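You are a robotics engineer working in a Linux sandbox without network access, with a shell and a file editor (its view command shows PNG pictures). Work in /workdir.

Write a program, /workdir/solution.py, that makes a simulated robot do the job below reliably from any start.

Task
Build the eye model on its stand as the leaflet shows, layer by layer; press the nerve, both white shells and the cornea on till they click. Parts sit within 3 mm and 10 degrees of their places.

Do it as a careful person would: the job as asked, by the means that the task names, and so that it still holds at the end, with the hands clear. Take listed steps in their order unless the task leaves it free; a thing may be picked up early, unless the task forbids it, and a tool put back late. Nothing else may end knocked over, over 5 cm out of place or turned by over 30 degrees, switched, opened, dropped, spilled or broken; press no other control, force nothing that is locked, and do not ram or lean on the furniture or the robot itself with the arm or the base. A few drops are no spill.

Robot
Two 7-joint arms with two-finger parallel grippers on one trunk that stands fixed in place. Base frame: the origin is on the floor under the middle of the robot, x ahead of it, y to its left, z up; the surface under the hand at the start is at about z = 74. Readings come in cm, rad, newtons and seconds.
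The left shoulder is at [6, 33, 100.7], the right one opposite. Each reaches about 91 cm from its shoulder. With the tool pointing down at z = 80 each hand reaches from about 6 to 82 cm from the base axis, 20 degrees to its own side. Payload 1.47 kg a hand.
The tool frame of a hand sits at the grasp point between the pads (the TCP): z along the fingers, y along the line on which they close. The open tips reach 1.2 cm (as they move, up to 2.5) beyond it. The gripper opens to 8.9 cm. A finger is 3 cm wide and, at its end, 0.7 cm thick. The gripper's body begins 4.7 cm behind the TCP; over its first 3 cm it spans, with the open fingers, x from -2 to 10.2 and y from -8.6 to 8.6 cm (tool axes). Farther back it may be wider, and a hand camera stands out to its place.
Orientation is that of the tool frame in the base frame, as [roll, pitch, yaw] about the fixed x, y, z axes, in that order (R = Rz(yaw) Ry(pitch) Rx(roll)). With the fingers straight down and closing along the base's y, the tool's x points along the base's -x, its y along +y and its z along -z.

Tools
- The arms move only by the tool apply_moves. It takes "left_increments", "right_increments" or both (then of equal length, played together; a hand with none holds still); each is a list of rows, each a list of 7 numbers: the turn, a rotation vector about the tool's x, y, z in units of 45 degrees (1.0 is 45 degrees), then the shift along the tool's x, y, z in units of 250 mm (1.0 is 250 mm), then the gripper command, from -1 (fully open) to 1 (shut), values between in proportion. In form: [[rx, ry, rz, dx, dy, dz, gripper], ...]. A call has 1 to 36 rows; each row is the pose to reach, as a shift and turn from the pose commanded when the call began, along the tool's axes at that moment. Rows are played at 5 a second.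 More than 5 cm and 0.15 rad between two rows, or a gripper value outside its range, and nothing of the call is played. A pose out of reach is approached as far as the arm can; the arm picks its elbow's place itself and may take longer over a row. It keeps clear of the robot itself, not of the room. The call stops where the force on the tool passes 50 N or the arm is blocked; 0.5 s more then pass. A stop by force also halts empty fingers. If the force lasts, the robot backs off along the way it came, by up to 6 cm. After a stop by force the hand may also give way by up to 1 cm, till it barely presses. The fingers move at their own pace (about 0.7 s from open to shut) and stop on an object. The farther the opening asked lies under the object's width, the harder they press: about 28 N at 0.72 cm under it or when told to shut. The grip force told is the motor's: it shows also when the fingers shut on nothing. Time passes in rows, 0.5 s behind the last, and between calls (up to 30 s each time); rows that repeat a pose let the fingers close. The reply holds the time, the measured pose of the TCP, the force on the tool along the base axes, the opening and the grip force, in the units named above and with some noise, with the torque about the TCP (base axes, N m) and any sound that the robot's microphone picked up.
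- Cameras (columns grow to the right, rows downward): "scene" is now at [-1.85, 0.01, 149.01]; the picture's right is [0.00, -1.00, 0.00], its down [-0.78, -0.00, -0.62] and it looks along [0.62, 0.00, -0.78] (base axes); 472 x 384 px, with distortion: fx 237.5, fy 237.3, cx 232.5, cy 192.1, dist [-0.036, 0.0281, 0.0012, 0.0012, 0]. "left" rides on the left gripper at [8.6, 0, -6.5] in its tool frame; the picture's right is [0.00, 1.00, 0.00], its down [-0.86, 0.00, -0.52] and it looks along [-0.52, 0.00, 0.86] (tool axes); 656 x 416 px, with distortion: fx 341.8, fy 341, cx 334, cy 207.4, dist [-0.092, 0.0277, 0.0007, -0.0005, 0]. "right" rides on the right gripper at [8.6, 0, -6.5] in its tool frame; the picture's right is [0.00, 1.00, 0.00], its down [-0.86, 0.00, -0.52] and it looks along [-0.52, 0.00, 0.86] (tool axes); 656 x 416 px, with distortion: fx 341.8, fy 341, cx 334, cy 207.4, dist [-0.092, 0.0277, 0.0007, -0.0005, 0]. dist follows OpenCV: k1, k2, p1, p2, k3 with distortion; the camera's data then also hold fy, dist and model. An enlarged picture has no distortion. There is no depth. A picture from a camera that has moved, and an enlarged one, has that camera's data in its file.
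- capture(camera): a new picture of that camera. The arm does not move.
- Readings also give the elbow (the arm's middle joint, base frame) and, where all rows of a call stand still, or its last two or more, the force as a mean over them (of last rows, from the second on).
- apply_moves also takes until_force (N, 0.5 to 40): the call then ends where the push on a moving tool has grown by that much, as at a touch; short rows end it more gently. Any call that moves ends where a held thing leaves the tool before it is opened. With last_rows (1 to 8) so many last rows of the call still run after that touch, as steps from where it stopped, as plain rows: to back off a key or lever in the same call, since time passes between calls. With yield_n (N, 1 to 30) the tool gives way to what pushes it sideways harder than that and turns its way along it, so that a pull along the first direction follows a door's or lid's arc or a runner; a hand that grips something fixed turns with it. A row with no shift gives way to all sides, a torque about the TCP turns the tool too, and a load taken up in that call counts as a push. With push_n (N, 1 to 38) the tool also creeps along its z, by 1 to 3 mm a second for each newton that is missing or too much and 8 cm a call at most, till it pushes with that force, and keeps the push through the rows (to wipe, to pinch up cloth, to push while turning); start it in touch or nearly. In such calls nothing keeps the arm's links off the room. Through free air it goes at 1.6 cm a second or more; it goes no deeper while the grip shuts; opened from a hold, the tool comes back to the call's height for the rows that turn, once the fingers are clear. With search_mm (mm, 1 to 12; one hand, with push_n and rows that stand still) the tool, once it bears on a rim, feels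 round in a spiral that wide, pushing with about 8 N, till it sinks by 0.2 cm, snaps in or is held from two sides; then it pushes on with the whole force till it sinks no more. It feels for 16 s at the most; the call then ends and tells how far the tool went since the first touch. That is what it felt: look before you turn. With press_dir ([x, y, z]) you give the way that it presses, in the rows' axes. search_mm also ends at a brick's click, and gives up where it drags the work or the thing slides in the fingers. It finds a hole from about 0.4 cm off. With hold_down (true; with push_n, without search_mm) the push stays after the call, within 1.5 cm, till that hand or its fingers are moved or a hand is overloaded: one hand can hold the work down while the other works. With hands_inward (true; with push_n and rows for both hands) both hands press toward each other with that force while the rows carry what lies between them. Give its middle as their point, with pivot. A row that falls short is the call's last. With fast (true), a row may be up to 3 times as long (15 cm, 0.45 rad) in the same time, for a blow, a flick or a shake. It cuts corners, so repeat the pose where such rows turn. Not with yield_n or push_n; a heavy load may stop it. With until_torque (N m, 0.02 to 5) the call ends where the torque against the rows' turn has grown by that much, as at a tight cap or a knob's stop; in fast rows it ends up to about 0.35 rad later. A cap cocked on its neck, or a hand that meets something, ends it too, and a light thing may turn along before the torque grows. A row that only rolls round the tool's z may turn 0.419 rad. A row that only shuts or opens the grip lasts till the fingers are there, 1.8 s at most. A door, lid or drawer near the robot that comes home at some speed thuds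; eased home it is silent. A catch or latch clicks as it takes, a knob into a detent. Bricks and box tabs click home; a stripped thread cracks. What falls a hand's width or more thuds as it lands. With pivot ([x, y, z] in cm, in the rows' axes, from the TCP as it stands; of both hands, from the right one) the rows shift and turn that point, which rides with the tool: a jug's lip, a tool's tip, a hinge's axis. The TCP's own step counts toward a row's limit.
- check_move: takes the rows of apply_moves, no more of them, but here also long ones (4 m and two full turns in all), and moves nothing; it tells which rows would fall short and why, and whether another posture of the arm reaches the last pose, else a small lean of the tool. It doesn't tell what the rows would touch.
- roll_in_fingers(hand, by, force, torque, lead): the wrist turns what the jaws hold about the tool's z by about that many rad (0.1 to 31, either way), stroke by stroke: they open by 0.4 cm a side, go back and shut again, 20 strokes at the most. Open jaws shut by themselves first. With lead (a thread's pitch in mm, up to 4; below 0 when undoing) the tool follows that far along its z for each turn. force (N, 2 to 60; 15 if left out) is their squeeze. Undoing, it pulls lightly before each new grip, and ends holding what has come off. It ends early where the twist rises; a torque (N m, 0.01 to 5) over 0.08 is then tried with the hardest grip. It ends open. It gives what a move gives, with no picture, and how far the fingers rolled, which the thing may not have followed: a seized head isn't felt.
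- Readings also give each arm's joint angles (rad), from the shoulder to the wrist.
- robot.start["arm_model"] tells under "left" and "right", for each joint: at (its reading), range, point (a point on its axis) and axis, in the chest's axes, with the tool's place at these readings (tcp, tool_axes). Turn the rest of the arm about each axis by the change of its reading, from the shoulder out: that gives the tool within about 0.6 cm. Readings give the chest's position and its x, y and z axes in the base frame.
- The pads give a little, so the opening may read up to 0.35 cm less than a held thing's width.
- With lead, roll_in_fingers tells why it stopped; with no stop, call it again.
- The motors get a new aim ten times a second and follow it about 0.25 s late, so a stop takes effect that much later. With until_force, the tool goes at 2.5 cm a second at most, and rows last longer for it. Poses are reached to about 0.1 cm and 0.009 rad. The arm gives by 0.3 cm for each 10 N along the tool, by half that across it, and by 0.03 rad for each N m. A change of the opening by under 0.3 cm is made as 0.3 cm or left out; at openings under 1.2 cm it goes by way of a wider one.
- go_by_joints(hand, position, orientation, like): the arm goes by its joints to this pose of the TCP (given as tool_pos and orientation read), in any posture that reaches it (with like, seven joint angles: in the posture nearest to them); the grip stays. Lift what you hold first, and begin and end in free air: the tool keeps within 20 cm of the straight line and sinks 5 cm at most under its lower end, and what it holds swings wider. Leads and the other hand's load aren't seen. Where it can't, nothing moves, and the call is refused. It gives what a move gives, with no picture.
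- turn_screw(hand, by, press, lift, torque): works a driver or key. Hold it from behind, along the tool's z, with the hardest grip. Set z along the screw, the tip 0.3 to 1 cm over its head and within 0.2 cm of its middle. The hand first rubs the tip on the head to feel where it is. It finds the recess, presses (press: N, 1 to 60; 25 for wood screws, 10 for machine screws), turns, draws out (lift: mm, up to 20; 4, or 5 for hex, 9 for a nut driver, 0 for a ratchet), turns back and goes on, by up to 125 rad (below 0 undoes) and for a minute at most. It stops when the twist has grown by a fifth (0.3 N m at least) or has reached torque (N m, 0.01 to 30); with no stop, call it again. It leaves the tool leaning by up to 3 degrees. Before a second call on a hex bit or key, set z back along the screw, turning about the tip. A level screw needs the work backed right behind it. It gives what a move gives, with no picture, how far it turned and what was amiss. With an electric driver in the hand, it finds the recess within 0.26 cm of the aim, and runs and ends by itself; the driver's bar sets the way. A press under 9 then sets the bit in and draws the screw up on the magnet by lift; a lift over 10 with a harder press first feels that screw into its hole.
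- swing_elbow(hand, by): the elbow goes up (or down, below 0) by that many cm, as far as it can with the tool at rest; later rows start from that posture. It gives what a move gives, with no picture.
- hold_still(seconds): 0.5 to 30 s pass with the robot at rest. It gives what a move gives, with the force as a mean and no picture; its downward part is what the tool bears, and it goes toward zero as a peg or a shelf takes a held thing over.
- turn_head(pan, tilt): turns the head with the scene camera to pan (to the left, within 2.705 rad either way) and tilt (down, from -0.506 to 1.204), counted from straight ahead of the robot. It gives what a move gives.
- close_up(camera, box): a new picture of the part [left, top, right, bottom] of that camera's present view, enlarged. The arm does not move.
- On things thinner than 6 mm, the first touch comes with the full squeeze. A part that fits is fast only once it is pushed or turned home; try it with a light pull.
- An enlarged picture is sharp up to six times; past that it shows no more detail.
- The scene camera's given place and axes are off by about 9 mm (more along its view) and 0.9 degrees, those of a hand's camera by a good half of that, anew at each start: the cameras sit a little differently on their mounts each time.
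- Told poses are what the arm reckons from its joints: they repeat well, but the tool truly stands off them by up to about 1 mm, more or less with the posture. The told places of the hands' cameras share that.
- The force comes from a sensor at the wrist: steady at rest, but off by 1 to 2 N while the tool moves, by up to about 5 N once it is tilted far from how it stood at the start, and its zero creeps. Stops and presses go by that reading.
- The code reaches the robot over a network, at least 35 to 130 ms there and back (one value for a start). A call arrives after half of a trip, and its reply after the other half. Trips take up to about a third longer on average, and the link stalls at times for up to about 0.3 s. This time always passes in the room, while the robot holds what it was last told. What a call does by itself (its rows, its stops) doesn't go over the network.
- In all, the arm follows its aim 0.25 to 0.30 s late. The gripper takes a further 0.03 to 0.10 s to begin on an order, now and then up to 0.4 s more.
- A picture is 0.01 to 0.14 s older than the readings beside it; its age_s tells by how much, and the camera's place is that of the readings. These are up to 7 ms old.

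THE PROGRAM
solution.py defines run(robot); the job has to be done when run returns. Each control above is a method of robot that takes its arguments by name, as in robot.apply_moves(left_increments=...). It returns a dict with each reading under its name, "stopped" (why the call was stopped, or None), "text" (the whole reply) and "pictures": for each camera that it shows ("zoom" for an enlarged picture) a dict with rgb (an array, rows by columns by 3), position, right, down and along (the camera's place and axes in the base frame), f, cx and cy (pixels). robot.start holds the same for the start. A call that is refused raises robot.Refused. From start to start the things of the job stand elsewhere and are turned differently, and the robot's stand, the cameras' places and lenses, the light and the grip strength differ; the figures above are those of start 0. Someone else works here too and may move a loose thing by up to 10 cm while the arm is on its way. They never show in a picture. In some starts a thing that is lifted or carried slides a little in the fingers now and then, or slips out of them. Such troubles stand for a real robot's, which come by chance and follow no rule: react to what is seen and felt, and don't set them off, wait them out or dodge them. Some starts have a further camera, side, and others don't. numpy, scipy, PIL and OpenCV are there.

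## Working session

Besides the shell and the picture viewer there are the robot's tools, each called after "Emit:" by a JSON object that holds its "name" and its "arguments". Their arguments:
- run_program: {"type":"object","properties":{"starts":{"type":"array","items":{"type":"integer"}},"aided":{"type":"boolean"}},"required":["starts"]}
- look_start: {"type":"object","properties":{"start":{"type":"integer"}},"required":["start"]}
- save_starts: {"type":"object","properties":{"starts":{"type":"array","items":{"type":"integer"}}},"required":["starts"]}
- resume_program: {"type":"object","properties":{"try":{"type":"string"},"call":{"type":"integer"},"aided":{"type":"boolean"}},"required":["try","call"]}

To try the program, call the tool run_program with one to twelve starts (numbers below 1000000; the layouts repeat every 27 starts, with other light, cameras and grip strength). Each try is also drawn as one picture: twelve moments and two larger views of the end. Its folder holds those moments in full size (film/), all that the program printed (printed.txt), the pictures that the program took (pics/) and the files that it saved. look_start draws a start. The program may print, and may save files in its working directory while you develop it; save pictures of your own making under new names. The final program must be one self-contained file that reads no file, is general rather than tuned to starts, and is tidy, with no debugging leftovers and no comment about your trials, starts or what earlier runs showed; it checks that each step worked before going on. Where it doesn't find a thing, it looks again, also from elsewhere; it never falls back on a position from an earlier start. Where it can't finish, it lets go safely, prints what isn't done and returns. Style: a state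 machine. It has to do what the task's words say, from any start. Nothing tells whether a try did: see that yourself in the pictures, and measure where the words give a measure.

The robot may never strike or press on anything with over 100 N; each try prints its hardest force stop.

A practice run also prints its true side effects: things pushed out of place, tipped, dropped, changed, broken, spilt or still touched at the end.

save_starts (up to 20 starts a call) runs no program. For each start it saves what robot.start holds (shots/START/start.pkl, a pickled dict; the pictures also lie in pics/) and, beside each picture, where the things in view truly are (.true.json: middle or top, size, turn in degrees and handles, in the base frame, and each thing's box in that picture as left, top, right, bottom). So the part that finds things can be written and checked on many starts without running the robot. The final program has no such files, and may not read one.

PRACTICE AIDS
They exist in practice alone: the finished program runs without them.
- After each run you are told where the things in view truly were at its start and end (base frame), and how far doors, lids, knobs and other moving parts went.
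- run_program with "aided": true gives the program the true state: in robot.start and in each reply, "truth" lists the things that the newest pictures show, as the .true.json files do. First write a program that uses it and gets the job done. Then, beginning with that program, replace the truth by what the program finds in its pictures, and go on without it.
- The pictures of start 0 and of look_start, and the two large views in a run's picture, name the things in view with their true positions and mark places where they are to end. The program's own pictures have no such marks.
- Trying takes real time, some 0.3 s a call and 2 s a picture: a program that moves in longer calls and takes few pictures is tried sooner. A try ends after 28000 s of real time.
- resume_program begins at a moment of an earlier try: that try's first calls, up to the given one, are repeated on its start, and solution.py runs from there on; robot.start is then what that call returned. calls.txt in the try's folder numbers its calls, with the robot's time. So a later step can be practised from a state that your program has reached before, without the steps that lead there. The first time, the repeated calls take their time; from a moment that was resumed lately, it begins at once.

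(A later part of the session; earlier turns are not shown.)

View /workdir/v/a.png

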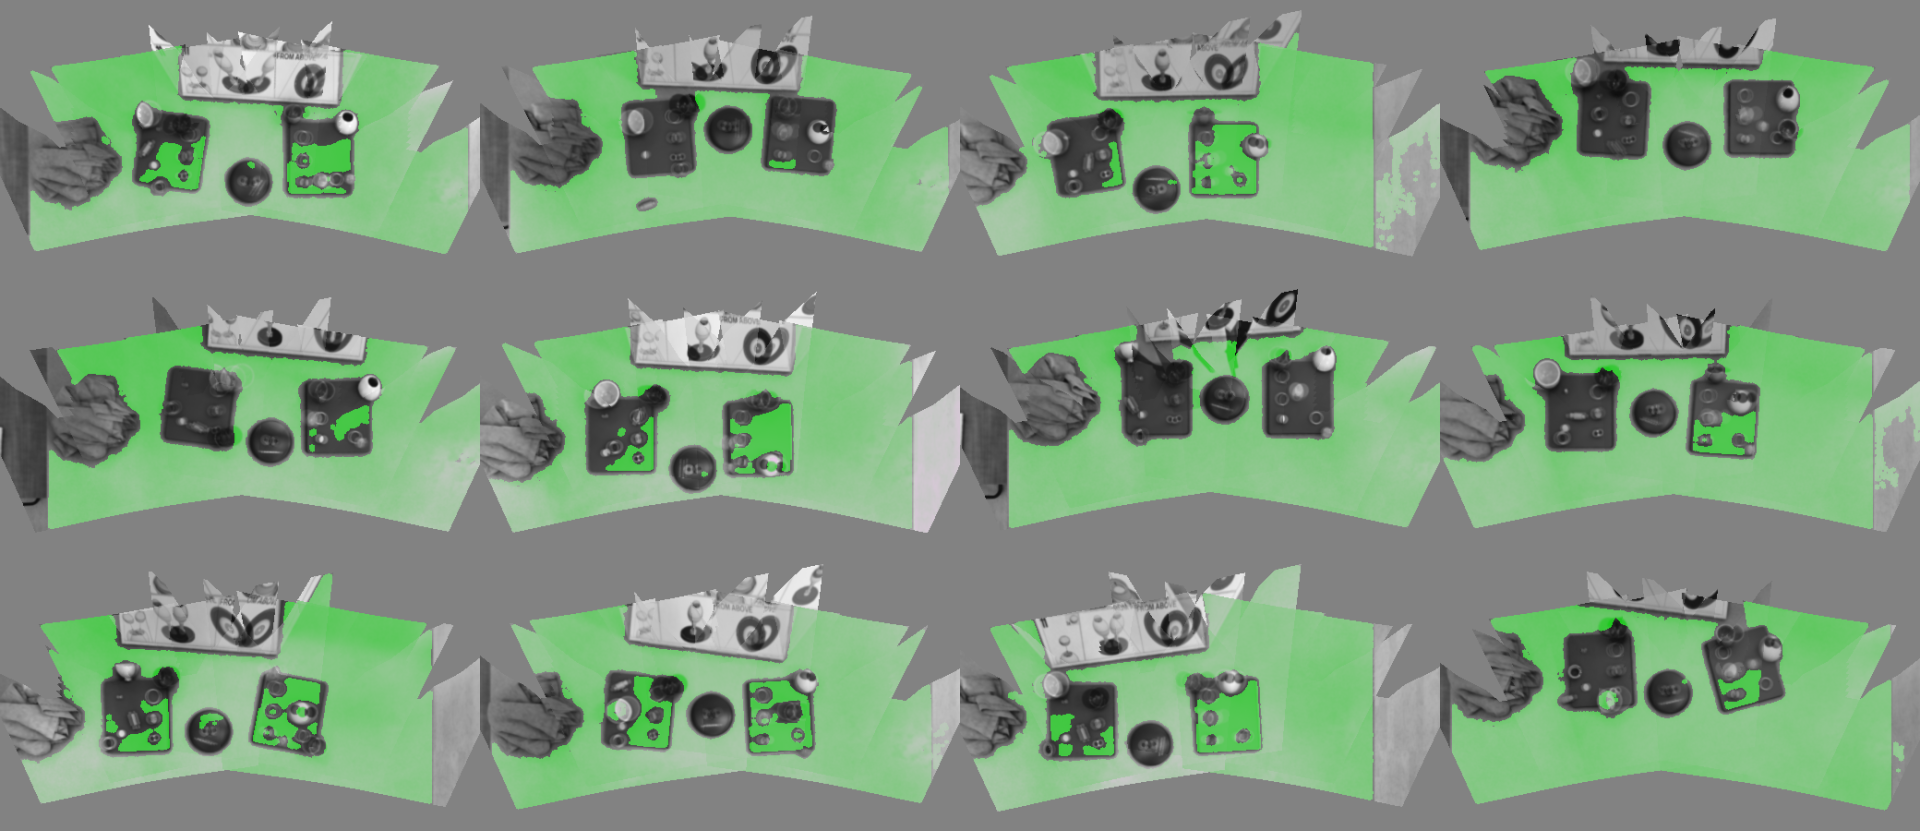

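```bash
cd /workdir && ls && wc -l src/* && cat src/10_geometry.py src/20_shapes.py
```

```text
M6.pkl
M8.pkl
__pycache__
ba.py
ba2.py
ba3.pkl
ba3.py
build.sh
col.py
dev.py
dev0.py
exp
fing.py
fing2.py
mont.py
mounts5.pkl
pics
poses5.pkl
runs
shots
showlog.py
solution.py
src
start0
t1.py
t2.py
t3.py
t4.py
t5.py
t6.py
t7.py
tr.py
v
   93 src/10_geometry.py
  166 src/20_shapes.py
  100 src/30_view.py
  198 src/32_fit.py
  129 src/34_survey.py
  120 src/40_hand.py
  806 total
import cv2
import numpy as np
from scipy.spatial.transform import Rotation

# ---------------------------------------------------------------- geometry (cm, base frame)

X, Y, UP = np.eye(3)
HANDS = ("left", "right")


def vec(*values):
    return np.array(values, float)


def norm(v):
    return float(np.linalg.norm(v))


def unit(v):
    return v / np.maximum(np.linalg.norm(v, axis=-1, keepdims=True), 1e-12)


def rotation(rotvec):
    return cv2.Rodrigues(np.asarray(rotvec, float))[0]


def rotvec(matrix):
    return Rotation.from_matrix(matrix).as_rotvec()


def turn(axis, degrees):
    return rotation(unit(axis) * np.radians(degrees))


def angle(a, b):
    return float(np.degrees(np.arccos(np.clip(unit(a) @ unit(b), -1, 1))))


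def square_to(v, axis):
    """The unit vector along what is left of v across the axis."""
    rest = v - axis * (v @ axis)
    if norm(rest) < 1e-6:
        rest = np.cross(axis, X if abs(axis[0]) < 0.9 else Y)
    return unit(rest)


def swing(a, b):
    """The least rotation that takes direction a to direction b."""
    return turn(np.cross(a, square_to(b, a)), angle(a, b))


def frame_on(axis, towards=X):
    """Axes (as columns) with z along the axis and x on the given side."""
    x = square_to(towards, axis)
    return np.column_stack([x, np.cross(axis, x), axis])


def level(v):
    return vec(v[0], v[1], 0)


def heading(v):
    return float(np.degrees(np.arctan2(v[1], v[0])))


def grid(*ranges):
    return np.stack(np.meshgrid(*ranges, indexing="ij"), -1)


class Pose:
    """A frame: its origin and its axes as columns. With @ it places points, frames and bodies."""

    def __init__(self, at=(0, 0, 0), axes=np.eye(3)):
        self.at, self.axes = np.array(at, float), np.array(axes, float)

    def __matmul__(self, other):
        if isinstance(other, np.ndarray):
            return self.at + other @ self.axes.T
        return other.placed(self)

    def placed(self, frame):
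        return Pose(frame @ self.at, frame.axes @ self.axes)

    def inverse(self):
        return Pose(-self.at @ self.axes, self.axes.T)

    def shifted(self, by):
        return Pose(self.at + by, self.axes)

    def turned(self, rotate, about):
        return Pose(about + rotate @ (self.at - about), rotate @ self.axes)


# ---------------------------------------------------------------- shapes of the kit

ARC, SOFT = "arc", "soft"


class Shape:
    """A body of revolution. Its section is a run of (radius, height) corners, along the bottom
    outward, then up and back in. ARC joins two corners by a sphere about the axis; a corner
    after SOFT shows no edge."""

    CELL = 0.02

    def __init__(self, *section):
        self.rims, self.cones, self.spheres, outline = [], [], [], []
        arc = soft = False
        for item in section:
            if item in (ARC, SOFT):
                arc, soft = arc or item == ARC, soft or item == SOFT
                continue
            r, z = item
            if outline:
                r0, z0 = outline[-1]
                if arc:
                    middle = (r * r + z * z - r0 * r0 - z0 * z0) / (2 * (z - z0))
                    radius = np.hypot(r, z - middle)
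                    if z > z0:
                        self.spheres.append((radius, middle, z0, z))
                    steps = np.linspace(np.arctan2(z0 - middle, r0), np.arctan2(z - middle, r), 16)
                    outline += [(radius * np.cos(a), middle + radius * np.sin(a)) for a in steps[1:-1]]
                elif z > z0:
                    self.cones.append((r0, z0, r, z))
            if r > 0 and not soft:
                self.rims.append((r, z))
            outline.append((r, z))
            arc = soft = False
        self.outline = np.array(outline)
        self.radius, self.height = self.outline.max(0)
        self.outline -= (0, self.height / 2)
        self.reach = float(np.hypot(*self.outline.T).max())
        self.depth = self._depth_map()

    def _depth_map(self):
        """Signed distance from the surface (negative inside), over radius and height."""
        size = int((self.reach + 0.5) / self.CELL)
        mask = np.zeros((2 * size + 1, 2 * size + 1), np.uint8)
        for side in (1, -1):
            polygon = self.outline * (side, 1) / self.CELL + size
            cv2.fillPoly(mask, [np.round(polygon * 16).astype(np.int32)], 1, shift=4)
        outside = cv2.distanceTransform(1 - mask, cv2.DIST_L2, 5)
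        return (outside - cv2.distanceTransform(mask, cv2.DIST_L2, 5))[:, size:] * self.CELL

    def distance(self, r, z):
        """Signed distance of points given by radius and by height over the middle."""
        size = self.depth.shape[1] - 1
        edge = size * self.CELL
        r_in, z_in = np.minimum(r, edge), np.clip(z, -edge, edge)
        near = self.depth[(z_in / self.CELL + size + 0.5).astype(int), (r_in / self.CELL + 0.5).astype(int)]
        return np.where((r > edge) | (np.abs(z) > edge), np.maximum(near, np.hypot(r, z) - self.reach), near)

    def edges(self, eye, spacing):
        """Points and tangents of the rims and outlines, in own axes, for an eye at (x, 0, z)."""
        points, tangents, low = [], [], vec(0, 0, self.height / 2)
        eye = eye + low

        def circle(centre, radius, u, v):
            a = np.linspace(0, 2 * np.pi, max(8, int(2 * np.pi * radius / spacing)), endpoint=False)[:, None]
            return centre + radius * (np.cos(a) * u + np.sin(a) * v), np.cos(a) * v - np.sin(a) * u

        for r, z in self.rims:
            p, t = circle(UP * z, r, X, Y)
            points.append(p)
            tangents.append(t)
        for radius, middle, z0, z1 in self.spheres:
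            sight = eye - UP * middle
            sine = min(radius / norm(sight), 0.99)
            p, t = circle(UP * middle + unit(sight) * radius * sine, radius * np.sqrt(1 - sine ** 2),
                          Y, np.cross(unit(sight), Y))
            keep = (p[:, 2] > z0) & (p[:, 2] < z1)
            points.append(p[keep])
            tangents.append(t[keep])
        for r0, z0, r1, z1 in self.cones:
            cosine = (r0 + (r1 - r0) * (eye[2] - z0) / (z1 - z0)) / max(eye[0], 1e-6)
            count = int(np.hypot(r1 - r0, z1 - z0) / spacing)
            if abs(cosine) < 1 and count:
                for side in (-1, 1):
                    out = vec(cosine, side * np.sqrt(1 - cosine ** 2), 0)
                    a, b = out * r0 + UP * z0, out * r1 + UP * z1
                    points.append(a + (b - a) * (np.arange(count)[:, None] + 0.5) / count)
                    tangents.append(np.tile(unit(b - a), (count, 1)))
        return np.vstack(points) - low, np.vstack(tangents)


SHAPES = {
    "stand": Shape((0, 0), (5.55, 0), (5.55, 0.97), SOFT, (5.3, 1.2), SOFT, (1.31, 1.2), (1.3, 2.4), (0.63, 2.4),
                   SOFT, (0.53, 2.27), SOFT, (0.53, 1.2), (0, 1.2)),
    "nerve": Shape((0, 0), (0.41, 0), SOFT, (0.5, 0.09), (0.5, 1.1), (0.775, 1.09), SOFT, (0.79, 1.12), SOFT, (0.79, 3.95),
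                   (0.74, 4.01), SOFT, (0.4, 4.03),
                   SOFT, (0.4, 4.53), (0.33, 4.61), (0, 4.61)),
    "back shell": Shape((0, 0), (0.95, 0), (0.95, 0.61), ARC, (2.95, 3.4), (2.655, 3.4), ARC, SOFT, (1.1, 1.05),
                        (0, 1.05)),
    "choroid": Shape((0, 0), (1.11, 0), ARC, SOFT, (2.595, 2.35), (2.6, 2.665), (2.378, 2.715), SOFT, (2.37, 2.35),
                     ARC, SOFT, (1.1, 0.3), (0, 0.3)),
    "retina": Shape((0, 0), (1.03, 0), ARC, SOFT, (2.295, 2.05), (2.295, 2.665), (2.056, 2.725), SOFT, (2.06, 2.05),
                    ARC, SOFT, (1.0, 0.3), (0, 0.3)),
    "vitreous": Shape((0, 0), (0.9, 0), ARC, (1.7, 2.75), SOFT, (1.1, 2.75), ARC, (0, 2.5)),
    "lens": Shape((0, 0), ARC, (1.055, 0.26), (1.055, 0.66), ARC, (0, 0.93)),
    "ring": Shape((1.1, 0), (1.73, 0), (1.73, 0.9), (1.49, 0.9), (1.46, 0.65), (1.1, 0.65)),
    "iris": Shape((0.51, 0), (1.378, 0), (1.378, 0.4), (0.51, 0.4)),
    "front shell": Shape((2.655, 0), (2.955, 0), ARC, (1.345, 2.63), (1.35, 2.3), ARC, SOFT, (2.655, 0)),
    "cornea": Shape((0, 0), (1.28, 0), SOFT, (1.31, 0.3), (1.457, 0.3), (1.457, 0.7), ARC, (0, 1.36)),
}
GLASS = ("vitreous", "cornea")
REVERSIBLE = ("lens", "iris")


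class Body:
    """A shape somewhere: the middle of its height and the direction of its top."""

    def __init__(self, name, centre, axis=UP):
        self.name, self.shape = name, SHAPES[name]
        self.centre, self.axis = np.array(centre, float), unit(np.array(axis, float))

    def placed(self, frame):
        return Body(self.name, frame @ self.centre, frame.axes @ self.axis)

    def at_height(self, z):
        """The point of the axis that lies z over the body's bottom."""
        return self.centre + self.axis * (z - self.shape.height / 2)

    def tilt(self):
        return angle(self.axis, UP)

    def lowest(self):
        r, z = self.shape.outline.T
        return self.centre[2] + float(np.min(z * self.axis[2] - r * np.hypot(*self.axis[:2])))

    def distance(self, points):
        offset = points - self.centre
        z = offset @ self.axis
        return self.shape.distance(np.sqrt(np.maximum((offset ** 2).sum(-1) - z * z, 0)), z)

    def hides(self, points, eye, margin=0.0):
        """Which of the points the body covers for that eye."""
        rays = unit(eye - points)
        nearest = ((self.centre - points) * rays).sum(1, keepdims=True)
        steps = nearest + np.arange(-self.shape.reach, self.shape.reach, 0.1)
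        gap = self.distance(points[:, None] + steps[..., None] * rays[:, None])
        return ((gap < margin - 0.03) & (steps > 0.05)).any(1)

    def edges(self, eye, spacing):
        """Points and tangents of the edges that the eye sees, and which of them outline tinted glass.
        The inner edges of the cornea are mostly reflections and are left out."""
        axes = frame_on(self.axis, eye - self.centre)
        points, tangents = self.shape.edges((eye - self.centre) @ axes, spacing)
        points, tangents = self.centre + points @ axes.T, tangents @ axes.T
        across = unit(np.cross(tangents, points - eye))
        outward = np.sign(((points - self.centre) * across).sum(1, keepdims=True))
        outline = ((across * outward) @ (points - eye).T).max(1) < 0.02
        seen = np.abs((tangents * unit(points - eye)).sum(1)) < 0.9
        if self.name == "cornea":
            seen &= outline
        elif self.name != "vitreous":
            seen &= ~self.hides(points, eye)
        return points[seen], (tangents * outward)[seen], (outline & (self.name in GLASS))[seen]
```

```bash
cd /workdir && cat src/30_view.py src/32_fit.py
```

```text
# ---------------------------------------------------------------- pictures

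CAMERA = Pose((8.6, 0, -6.5), np.column_stack([Y, unit(vec(-0.8564, 0, -0.5163)), unit(vec(-0.5163, 0, 0.8564))]))
WIDEST = 8.88
PAD = 1.5  # half of a finger's width
GLASS_TINT = vec(-5.0, 3.5, 1.5)  # weights on log red, green and blue


def tip_depth(opening):
    """How far the fingertips reach beyond the TCP; they swing on an arc."""
    return np.sqrt(30.25 - (opening / 2 - 0.9) ** 2) - 3.0


def finger_thickness(behind_tip):
    return np.interp(behind_tip, (0, 1.0, 2.2, 3.8, 6.0), (0.7, 0.75, 1.35, 1.5, 3.5))


class Camera:
    """Where a hand's camera sits in the frame of the fingers, and what it shows for the bare table."""

    def __init__(self):
        self.mount = CAMERA
        self.white = np.zeros(3)


class View:
    """A picture, with the pose and the opening of the hand that took it."""

    def __init__(self, picture, camera, opening):
        u, _, vt = np.linalg.svd(np.column_stack([picture["right"], picture["down"], picture["along"]]))
        self.tool = Pose(picture["position"], u @ vt) @ CAMERA.inverse()
        self.camera, self.opening, self.maps = camera, opening, {}
        self.focal = vec(picture["f"], picture.get("fy", picture["f"]))
        self.middle = vec(picture["cx"], picture["cy"])
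        self.lens = picture.get("dist")
        self.image = cv2.GaussianBlur(picture["rgb"].astype(np.float32), (0, 0), 0.7) + 14
        self.size = vec(*self.image.shape[1::-1])

    @property
    def eye(self):
        return self.tool @ self.camera.mount.at

    def pixel_at(self, point):
        """The width of a pixel, in cm, at that point."""
        return norm(point - self.eye) / self.focal[0]

    def project(self, points):
        seen = (self.tool @ self.camera.mount).inverse() @ points
        flat = np.clip(seen[..., :2] / np.maximum(seen[..., 2:], 0.1), -3, 3)
        if self.lens is not None:
            k1, k2, p1, p2 = self.lens[:4]
            r2, xy = (flat ** 2).sum(-1, keepdims=True), flat[..., :1] * flat[..., 1:]
            skew = 2 * xy * (p1, p2) + (r2 + 2 * flat ** 2) * (p2, p1)
            flat = flat * (1 + k1 * r2 + k2 * r2 ** 2) + skew
        return flat * self.focal + self.middle

    def sample(self, points):
        """The colours at a two-dimensional array of points."""
        pixels = self.project(points).astype(np.float32)
        return cv2.remap(self.image, pixels, None, cv2.INTER_LINEAR, borderMode=cv2.BORDER_REPLICATE)

    def frames(self, points):
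        pixels = self.project(points)
        return ((pixels > 2) & (pixels < self.size - 3)).all(-1)

    def shows(self, points, margin=0.1):
        """Which points are in the picture and not behind a finger."""
        eye = self.camera.mount.at
        rays = self.tool.inverse() @ points - eye
        clear = self.frames(points)
        for x in np.linspace(-PAD - margin, PAD + margin, 7):
            part = (x - eye[0]) / np.minimum(rays[..., 0], -1e-6)
            out = np.abs(eye[1] + part * rays[..., 1]) - self.opening / 2
            behind = tip_depth(self.opening) - eye[2] - part * rays[..., 2]
            clear &= ~((part < 1) & (behind > -margin) & (out > -margin) & (out < finger_thickness(behind) + margin))
        return clear

    def find_edges(self, points, tangents, tinted, reach):
        """For each point of a model: the direction across its edge, how far off the picture has it, and how clearly."""
        across = unit(np.cross(tangents, points - self.eye))
        pixel = self.pixel_at(points.mean(0))
        reach = max(reach, 3 * pixel)
        steps = np.linspace(-reach, reach, 2 * int(min(reach / pixel, 16)) + 5)
        line = points[:, None] + steps[:, None] * across[:, None]
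        side = tangents[:, None] * max(0.03, pixel)
        profile = sum(self.sample(line + k * side) for k in (-1, 0, 1))
        profile /= profile.mean(1, keepdims=True)
        rise = np.linalg.norm(profile[:, :-2] - profile[:, 2:], axis=2)
        if np.any(tinted):
            tint = cv2.GaussianBlur(np.log(profile) @ GLASS_TINT, (5, 1), 0.8)
            rise[tinted] = np.maximum(tint[:, :-2] - tint[:, 2:], 0)[tinted]
        peaks = (rise[:, 1:-1] >= rise[:, 2:]) & (rise[:, 1:-1] > rise[:, :-2])
        merit = peaks * rise[:, 1:-1] * np.exp(-2 * (steps[2:-2] / reach) ** 2)
        best, each = merit.argmax(1), np.arange(len(points))
        before, top, after = (rise[each, best + k] for k in range(3))
        between = np.clip(0.5 * (before - after) / np.minimum(before - 2 * top + after, -1e-9), -1, 1)
        clearness = (merit.max(1) > 0) * top ** 2 / (top ** 2 + 0.07 ** 2)
        return across, steps[best + 2] + between * (steps[1] - steps[0]), clearness


# ---------------------------------------------------------------- measuring things in pictures

FINE = (0.25, 0.2, 0.15, 0.1, 0.08, 0.08)

# Edges of the wide-open fingers, as pairs of end points; the other finger is their mirror image.
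FINGER_EDGES = np.array([
    [(-1.512, 4.46, -2.4), (-1.512, 4.46, 0.8)],
    [(-1.2, 4.53, 1.2), (1.1, 4.53, 1.2)],
    [(1.6, 5.14, -0.2), (1.6, 5.14, 0.9)],
    [(1.513, 4.75, 1.037), (1.513, 5.0, 1.037)],
    [(0.87, 5.77, -2.6), (0.87, 5.77, -1.0)]])


def finger_edges():
    points, tangents = [], []
    for start, end in np.concatenate([FINGER_EDGES, FINGER_EDGES * (1, -1, 1)]):
        count = int(norm(end - start) / 0.08)
        points.append(np.linspace(start, end, count))
        tangents.append(np.tile(unit(end - start), (count, 1)))
    return np.vstack(points), np.vstack(tangents)


def seen_edges(body, view, others):
    points, tangents, tinted = body.edges(view.eye, 0.1 + body.shape.radius / 50)
    seen = view.shows(points)
    for other in others:
        if norm(np.cross(other.centre - view.eye, unit(body.centre - view.eye))) < body.shape.reach + other.shape.reach:
            seen &= ~other.hides(points, view.eye, 0.04)
    return points[seen], tangents[seen], tinted[seen]


def fit(body, views, others=(), reaches=FINE, slack=(1.0, 30.0)):
    """Moves the body till its edges lie on those of the pictures. The slack (cm, degrees) says how far
    the first guess may be off. The result tells how much of its edges was found (support, 0 to 1)."""
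    guess, drifts = body, np.zeros((len(views), 3))
    unsure = [0.0001 * norm(view.eye - body.centre) ** 2 if len(views) > 1 else 1e-4 for view in views]
    prior = 1 / np.repeat([slack[0], np.radians(slack[1]), *unsure], 3) ** 2
    for reach in reaches:
        normal = np.diag(prior)
        wish = prior * np.concatenate([guess.centre - body.centre, np.cross(body.axis, guess.axis), -drifts.ravel()])
        found = []
        for k, view in enumerate(views):
            points, tangents, tinted = seen_edges(body, view, others)
            if len(points) < 8:
                continue
            across, miss, clearness = view.find_edges(points + drifts[k], tangents, tinted, reach)
            noise = max(0.02, 0.4 * view.pixel_at(body.centre))
            slopes = np.zeros((len(points), len(prior)))
            slopes[:, :6] = np.hstack([across, np.cross(points - body.centre, across)])
            slopes[:, 6 + 3 * k:9 + 3 * k] = across
            weighted = slopes.T * clearness / (1 + (miss / max(reach / 4, noise)) ** 2) / (2 * noise) ** 2
            normal += weighted @ slopes
            wish += weighted @ miss
            found.append(clearness * np.exp(-0.5 * (miss / (1.5 * noise)) ** 2))
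        step = np.linalg.solve(normal, wish)
        body = Body(body.name, body.centre + step[:3], rotation(step[3:6]) @ body.axis)
        drifts += step[6:].reshape(-1, 3)
    found = np.concatenate(found or [[0.0]])
    body.support, body.merit = float(found.mean()), float((found - 0.3).sum())
    return body


def share_in_view(body, view):
    return float(view.shows(facing_grid(view, body.centre, 0.7 * body.shape.reach, 0.35 * body.shape.reach)[0]).mean())


def facing_grid(view, centre, half, cell):
    """A square of points round the centre that faces the camera, and its two axes."""
    axes = frame_on(unit(view.eye - centre))[:, :2].T
    steps = np.arange(-round(half / cell), round(half / cell) + 1) * cell
    return centre + grid(steps, steps) @ axes, axes


class Patch:
    """A piece of a picture round a point, turned to face the camera, in which a shape is searched."""

    TURNS = 24

    def __init__(self, view, name, near, leeway):
        shape = SHAPES[name]
        self.name, self.near, self.eye, self.templates = name, near, view.eye, {}
        self.towards, self.cell = unit(view.eye - near), 0.045 + shape.radius / 70
        points, self.axes = facing_grid(view, near, shape.reach * 1.25 + leeway + 0.2, self.cell)
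        image = cv2.resize(view.sample(cv2.resize(points, None, fx=2, fy=2)), points.shape[:2], interpolation=cv2.INTER_AREA)
        maps = np.where(view.shows(points), self._edge_maps(np.log(image), name in GLASS) - 0.3, 0)
        self.span, self.middle = int(leeway / self.cell), len(points) // 2
        self.windows = np.lib.stride_tricks.sliding_window_view(maps.astype(np.float32), (2 * self.span + 1,) * 2, axis=(1, 2))

    def _edge_maps(self, image, with_tint):
        """For each direction, how near each pixel is to an edge across it; then the same for tint that ends there."""
        rows, columns = np.gradient(cv2.GaussianBlur(image, (0, 0), 0.7), axis=(0, 1))
        turns = np.arange(self.TURNS) * 2 * np.pi / self.TURNS
        slopes = [(rows * np.cos(a) + columns * np.sin(a), columns * np.cos(a) - rows * np.sin(a)) for a in turns]
        rises = [np.linalg.norm(across, axis=2) - 1.3 * np.linalg.norm(along, axis=2)
                 for across, along in slopes[:self.TURNS // 2]] * 2
        if with_tint:
            rises += [-across @ GLASS_TINT - 1.3 * np.abs(along @ GLASS_TINT) for across, along in slopes]
        rises = np.maximum(rises, 0).astype(np.float32) ** 2
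        return np.array([cv2.GaussianBlur(rise / (rise + 0.04 ** 2), (0, 0), 0.7) for rise in rises])

    def _template(self, polar):
        if polar not in self.templates:
            axis = self.towards * np.cos(np.radians(polar)) + self.axes[0] * np.sin(np.radians(polar))
            points, tangents, tinted = Body(self.name, self.near, axis).edges(self.eye, 2.5 * self.cell)
            nearness = norm(self.eye - self.near) / ((self.eye - points) @ self.towards)
            self.templates[polar] = ((points - self.near) @ self.axes.T @ (1, 1j) * nearness / self.cell,
                                     np.angle(np.cross(tangents, points - self.eye) @ self.axes.T @ (1, 1j)), tinted)
        return self.templates[polar]

    def match(self, axis):
        """The best score of the shape with this axis, and a point on the ray through its middle."""
        spots, normals, tinted = self._template(3 * round(angle(axis, self.towards) / 3))
        spin = np.angle(self.axes @ axis @ (1, 1j))
        spots = spots * np.exp(1j * spin) + (self.middle - self.span + 0.5) * (1 + 1j)
        kinds = np.round((normals + spin) * self.TURNS / (2 * np.pi)).astype(int) % self.TURNS + self.TURNS * tinted
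        score = self.windows[kinds, spots.real.astype(int), spots.imag.astype(int)].sum(0)
        best = np.unravel_index(score.argmax(), score.shape)
        return score[best], self.near + (np.array(best) - self.span) * self.cell @ self.axes


def directions_near(axis, degrees, step=9.0):
    axes, found = frame_on(axis), []
    for polar in np.radians(np.arange(0, degrees + 0.1, step)):
        spins = np.linspace(0, 2 * np.pi, int(360 / step * np.sin(polar)) + 2)[:-1]
        found += [axes @ vec(np.sin(polar) * np.cos(a), np.sin(polar) * np.sin(a), np.cos(polar)) for a in spins]
    return found


def search(guess, views, leeway, degrees, others=(), tries=3):
    """The pose that explains the pictures best, among all shifts and tilts round the guess."""
    views = [view for view in views if share_in_view(guess, view) > 0.55]
    patches = [Patch(view, guess.name, guess.centre, leeway) for view in views]

    def ranked(axes):
        results = []
        for axis in axes:
            normal, wish, total = np.eye(3) * 0.005, guess.centre * 0.005, 0
            for patch in patches:
                score, point = patch.match(axis)
                ray = unit(point - patch.eye)
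                off_ray = np.eye(3) - np.outer(ray, ray)
                normal, wish, total = normal + off_ray, wish + off_ray @ point, total + score
            results.append((total, Body(guess.name, np.linalg.solve(normal, wish), axis)))
        return [body for _, body in sorted(results, key=lambda result: -result[0])]

    starts = []
    for body in ranked(directions_near(guess.axis, min(degrees, 90) if guess.name in REVERSIBLE else degrees)):
        if len(starts) < tries and all(angle(body.axis, start.axis) > 14 for start in starts):
            starts.append(body)
    starts = ranked([guess.axis]) + [ranked(directions_near(start.axis, 6, 3))[0] for start in starts]
    fits = [fit(body, views, others, (0.15, 0.15, 0.12, 0.1, 0.08), (0.4, 8)) for body in starts]
    return max(fits, key=lambda body: body.merit - abs(body.merit) * angle(body.axis, guess.axis) / 600)


def calibrate(camera, finger_views, body=None, body_views=(), reaches=FINE):
    """Finds the camera's mount from the fingers and from a body that stood still for several views."""
    fingers = finger_edges()
    prior = 1 / np.concatenate([[0.6] * 3, [0.015] * 3, [1.0] * 3, [0.005] * 3, [0.012] * 3 * len(body_views)]) ** 2
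    for reach in reaches:
        normal, wish = np.diag(prior), np.zeros(len(prior))
        wish[:6] = prior[:6] * np.concatenate([CAMERA.at - camera.mount.at, rotvec(CAMERA.axes @ camera.mount.axes.T)])
        for k, view in enumerate([*body_views, *finger_views]):
            on_body = k < len(body_views)
            points, tangents = seen_edges(body, view, ())[:2] if on_body else (view.tool @ fingers[0], fingers[1] @ view.tool.axes.T)
            if len(points) < 8:
                continue
            across, miss, clearness = view.find_edges(points, tangents, False, reach)
            slopes = np.zeros((len(points), len(prior)))
            slopes[:, :6] = -np.hstack([across @ view.tool.axes, np.cross(points - view.eye, across) @ view.tool.axes])
            if on_body:
                slopes[:, 6:12] = np.hstack([across, np.cross(points - body.centre, across)])
                slopes[:, 12 + 3 * k:15 + 3 * k] = across
            weighted = slopes.T * clearness ** 2 / (1 + (miss / max(reach / 5, 0.015)) ** 2) / 0.03 ** 2
            normal += weighted @ slopes
            wish += weighted @ miss
        step = np.linalg.solve(normal, wish)
        camera.mount = Pose(camera.mount.at + step[:3], rotation(step[3:6]) @ camera.mount.axes)
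        if body_views:
            body = Body(body.name, body.centre + step[6:9], body.axis)
    return body


def calibrate_roughly(camera, views):
    """Tries all small shifts of the camera for the one that puts the fingers on edges of the pictures."""
    points, tangents = finger_edges()
    across = unit(np.cross(tangents, points - CAMERA.at)) * 0.06
    camera.mount = CAMERA
    for cell in (0.12, 0.04):
        steps = np.arange(-12, 13) * cell if cell > 0.1 else np.arange(-3, 4) * cell
        shifts = grid(steps, steps, steps * 1.2).reshape(-1, 3) @ CAMERA.axes.T
        spots, score = points[::4] - shifts[:, None], 0
        for view in views:
            rise = np.log(view.sample(view.tool @ (spots + across[::4])) / view.sample(view.tool @ (spots - across[::4]))).mean(2)
            score = score + np.tanh(2 * np.abs(rise)).sum(1)
        camera.mount = camera.mount.shifted(shifts[score.argmax()])
    calibrate(camera, views, reaches=(0.2, 0.15, 0.12, 0.1))
```

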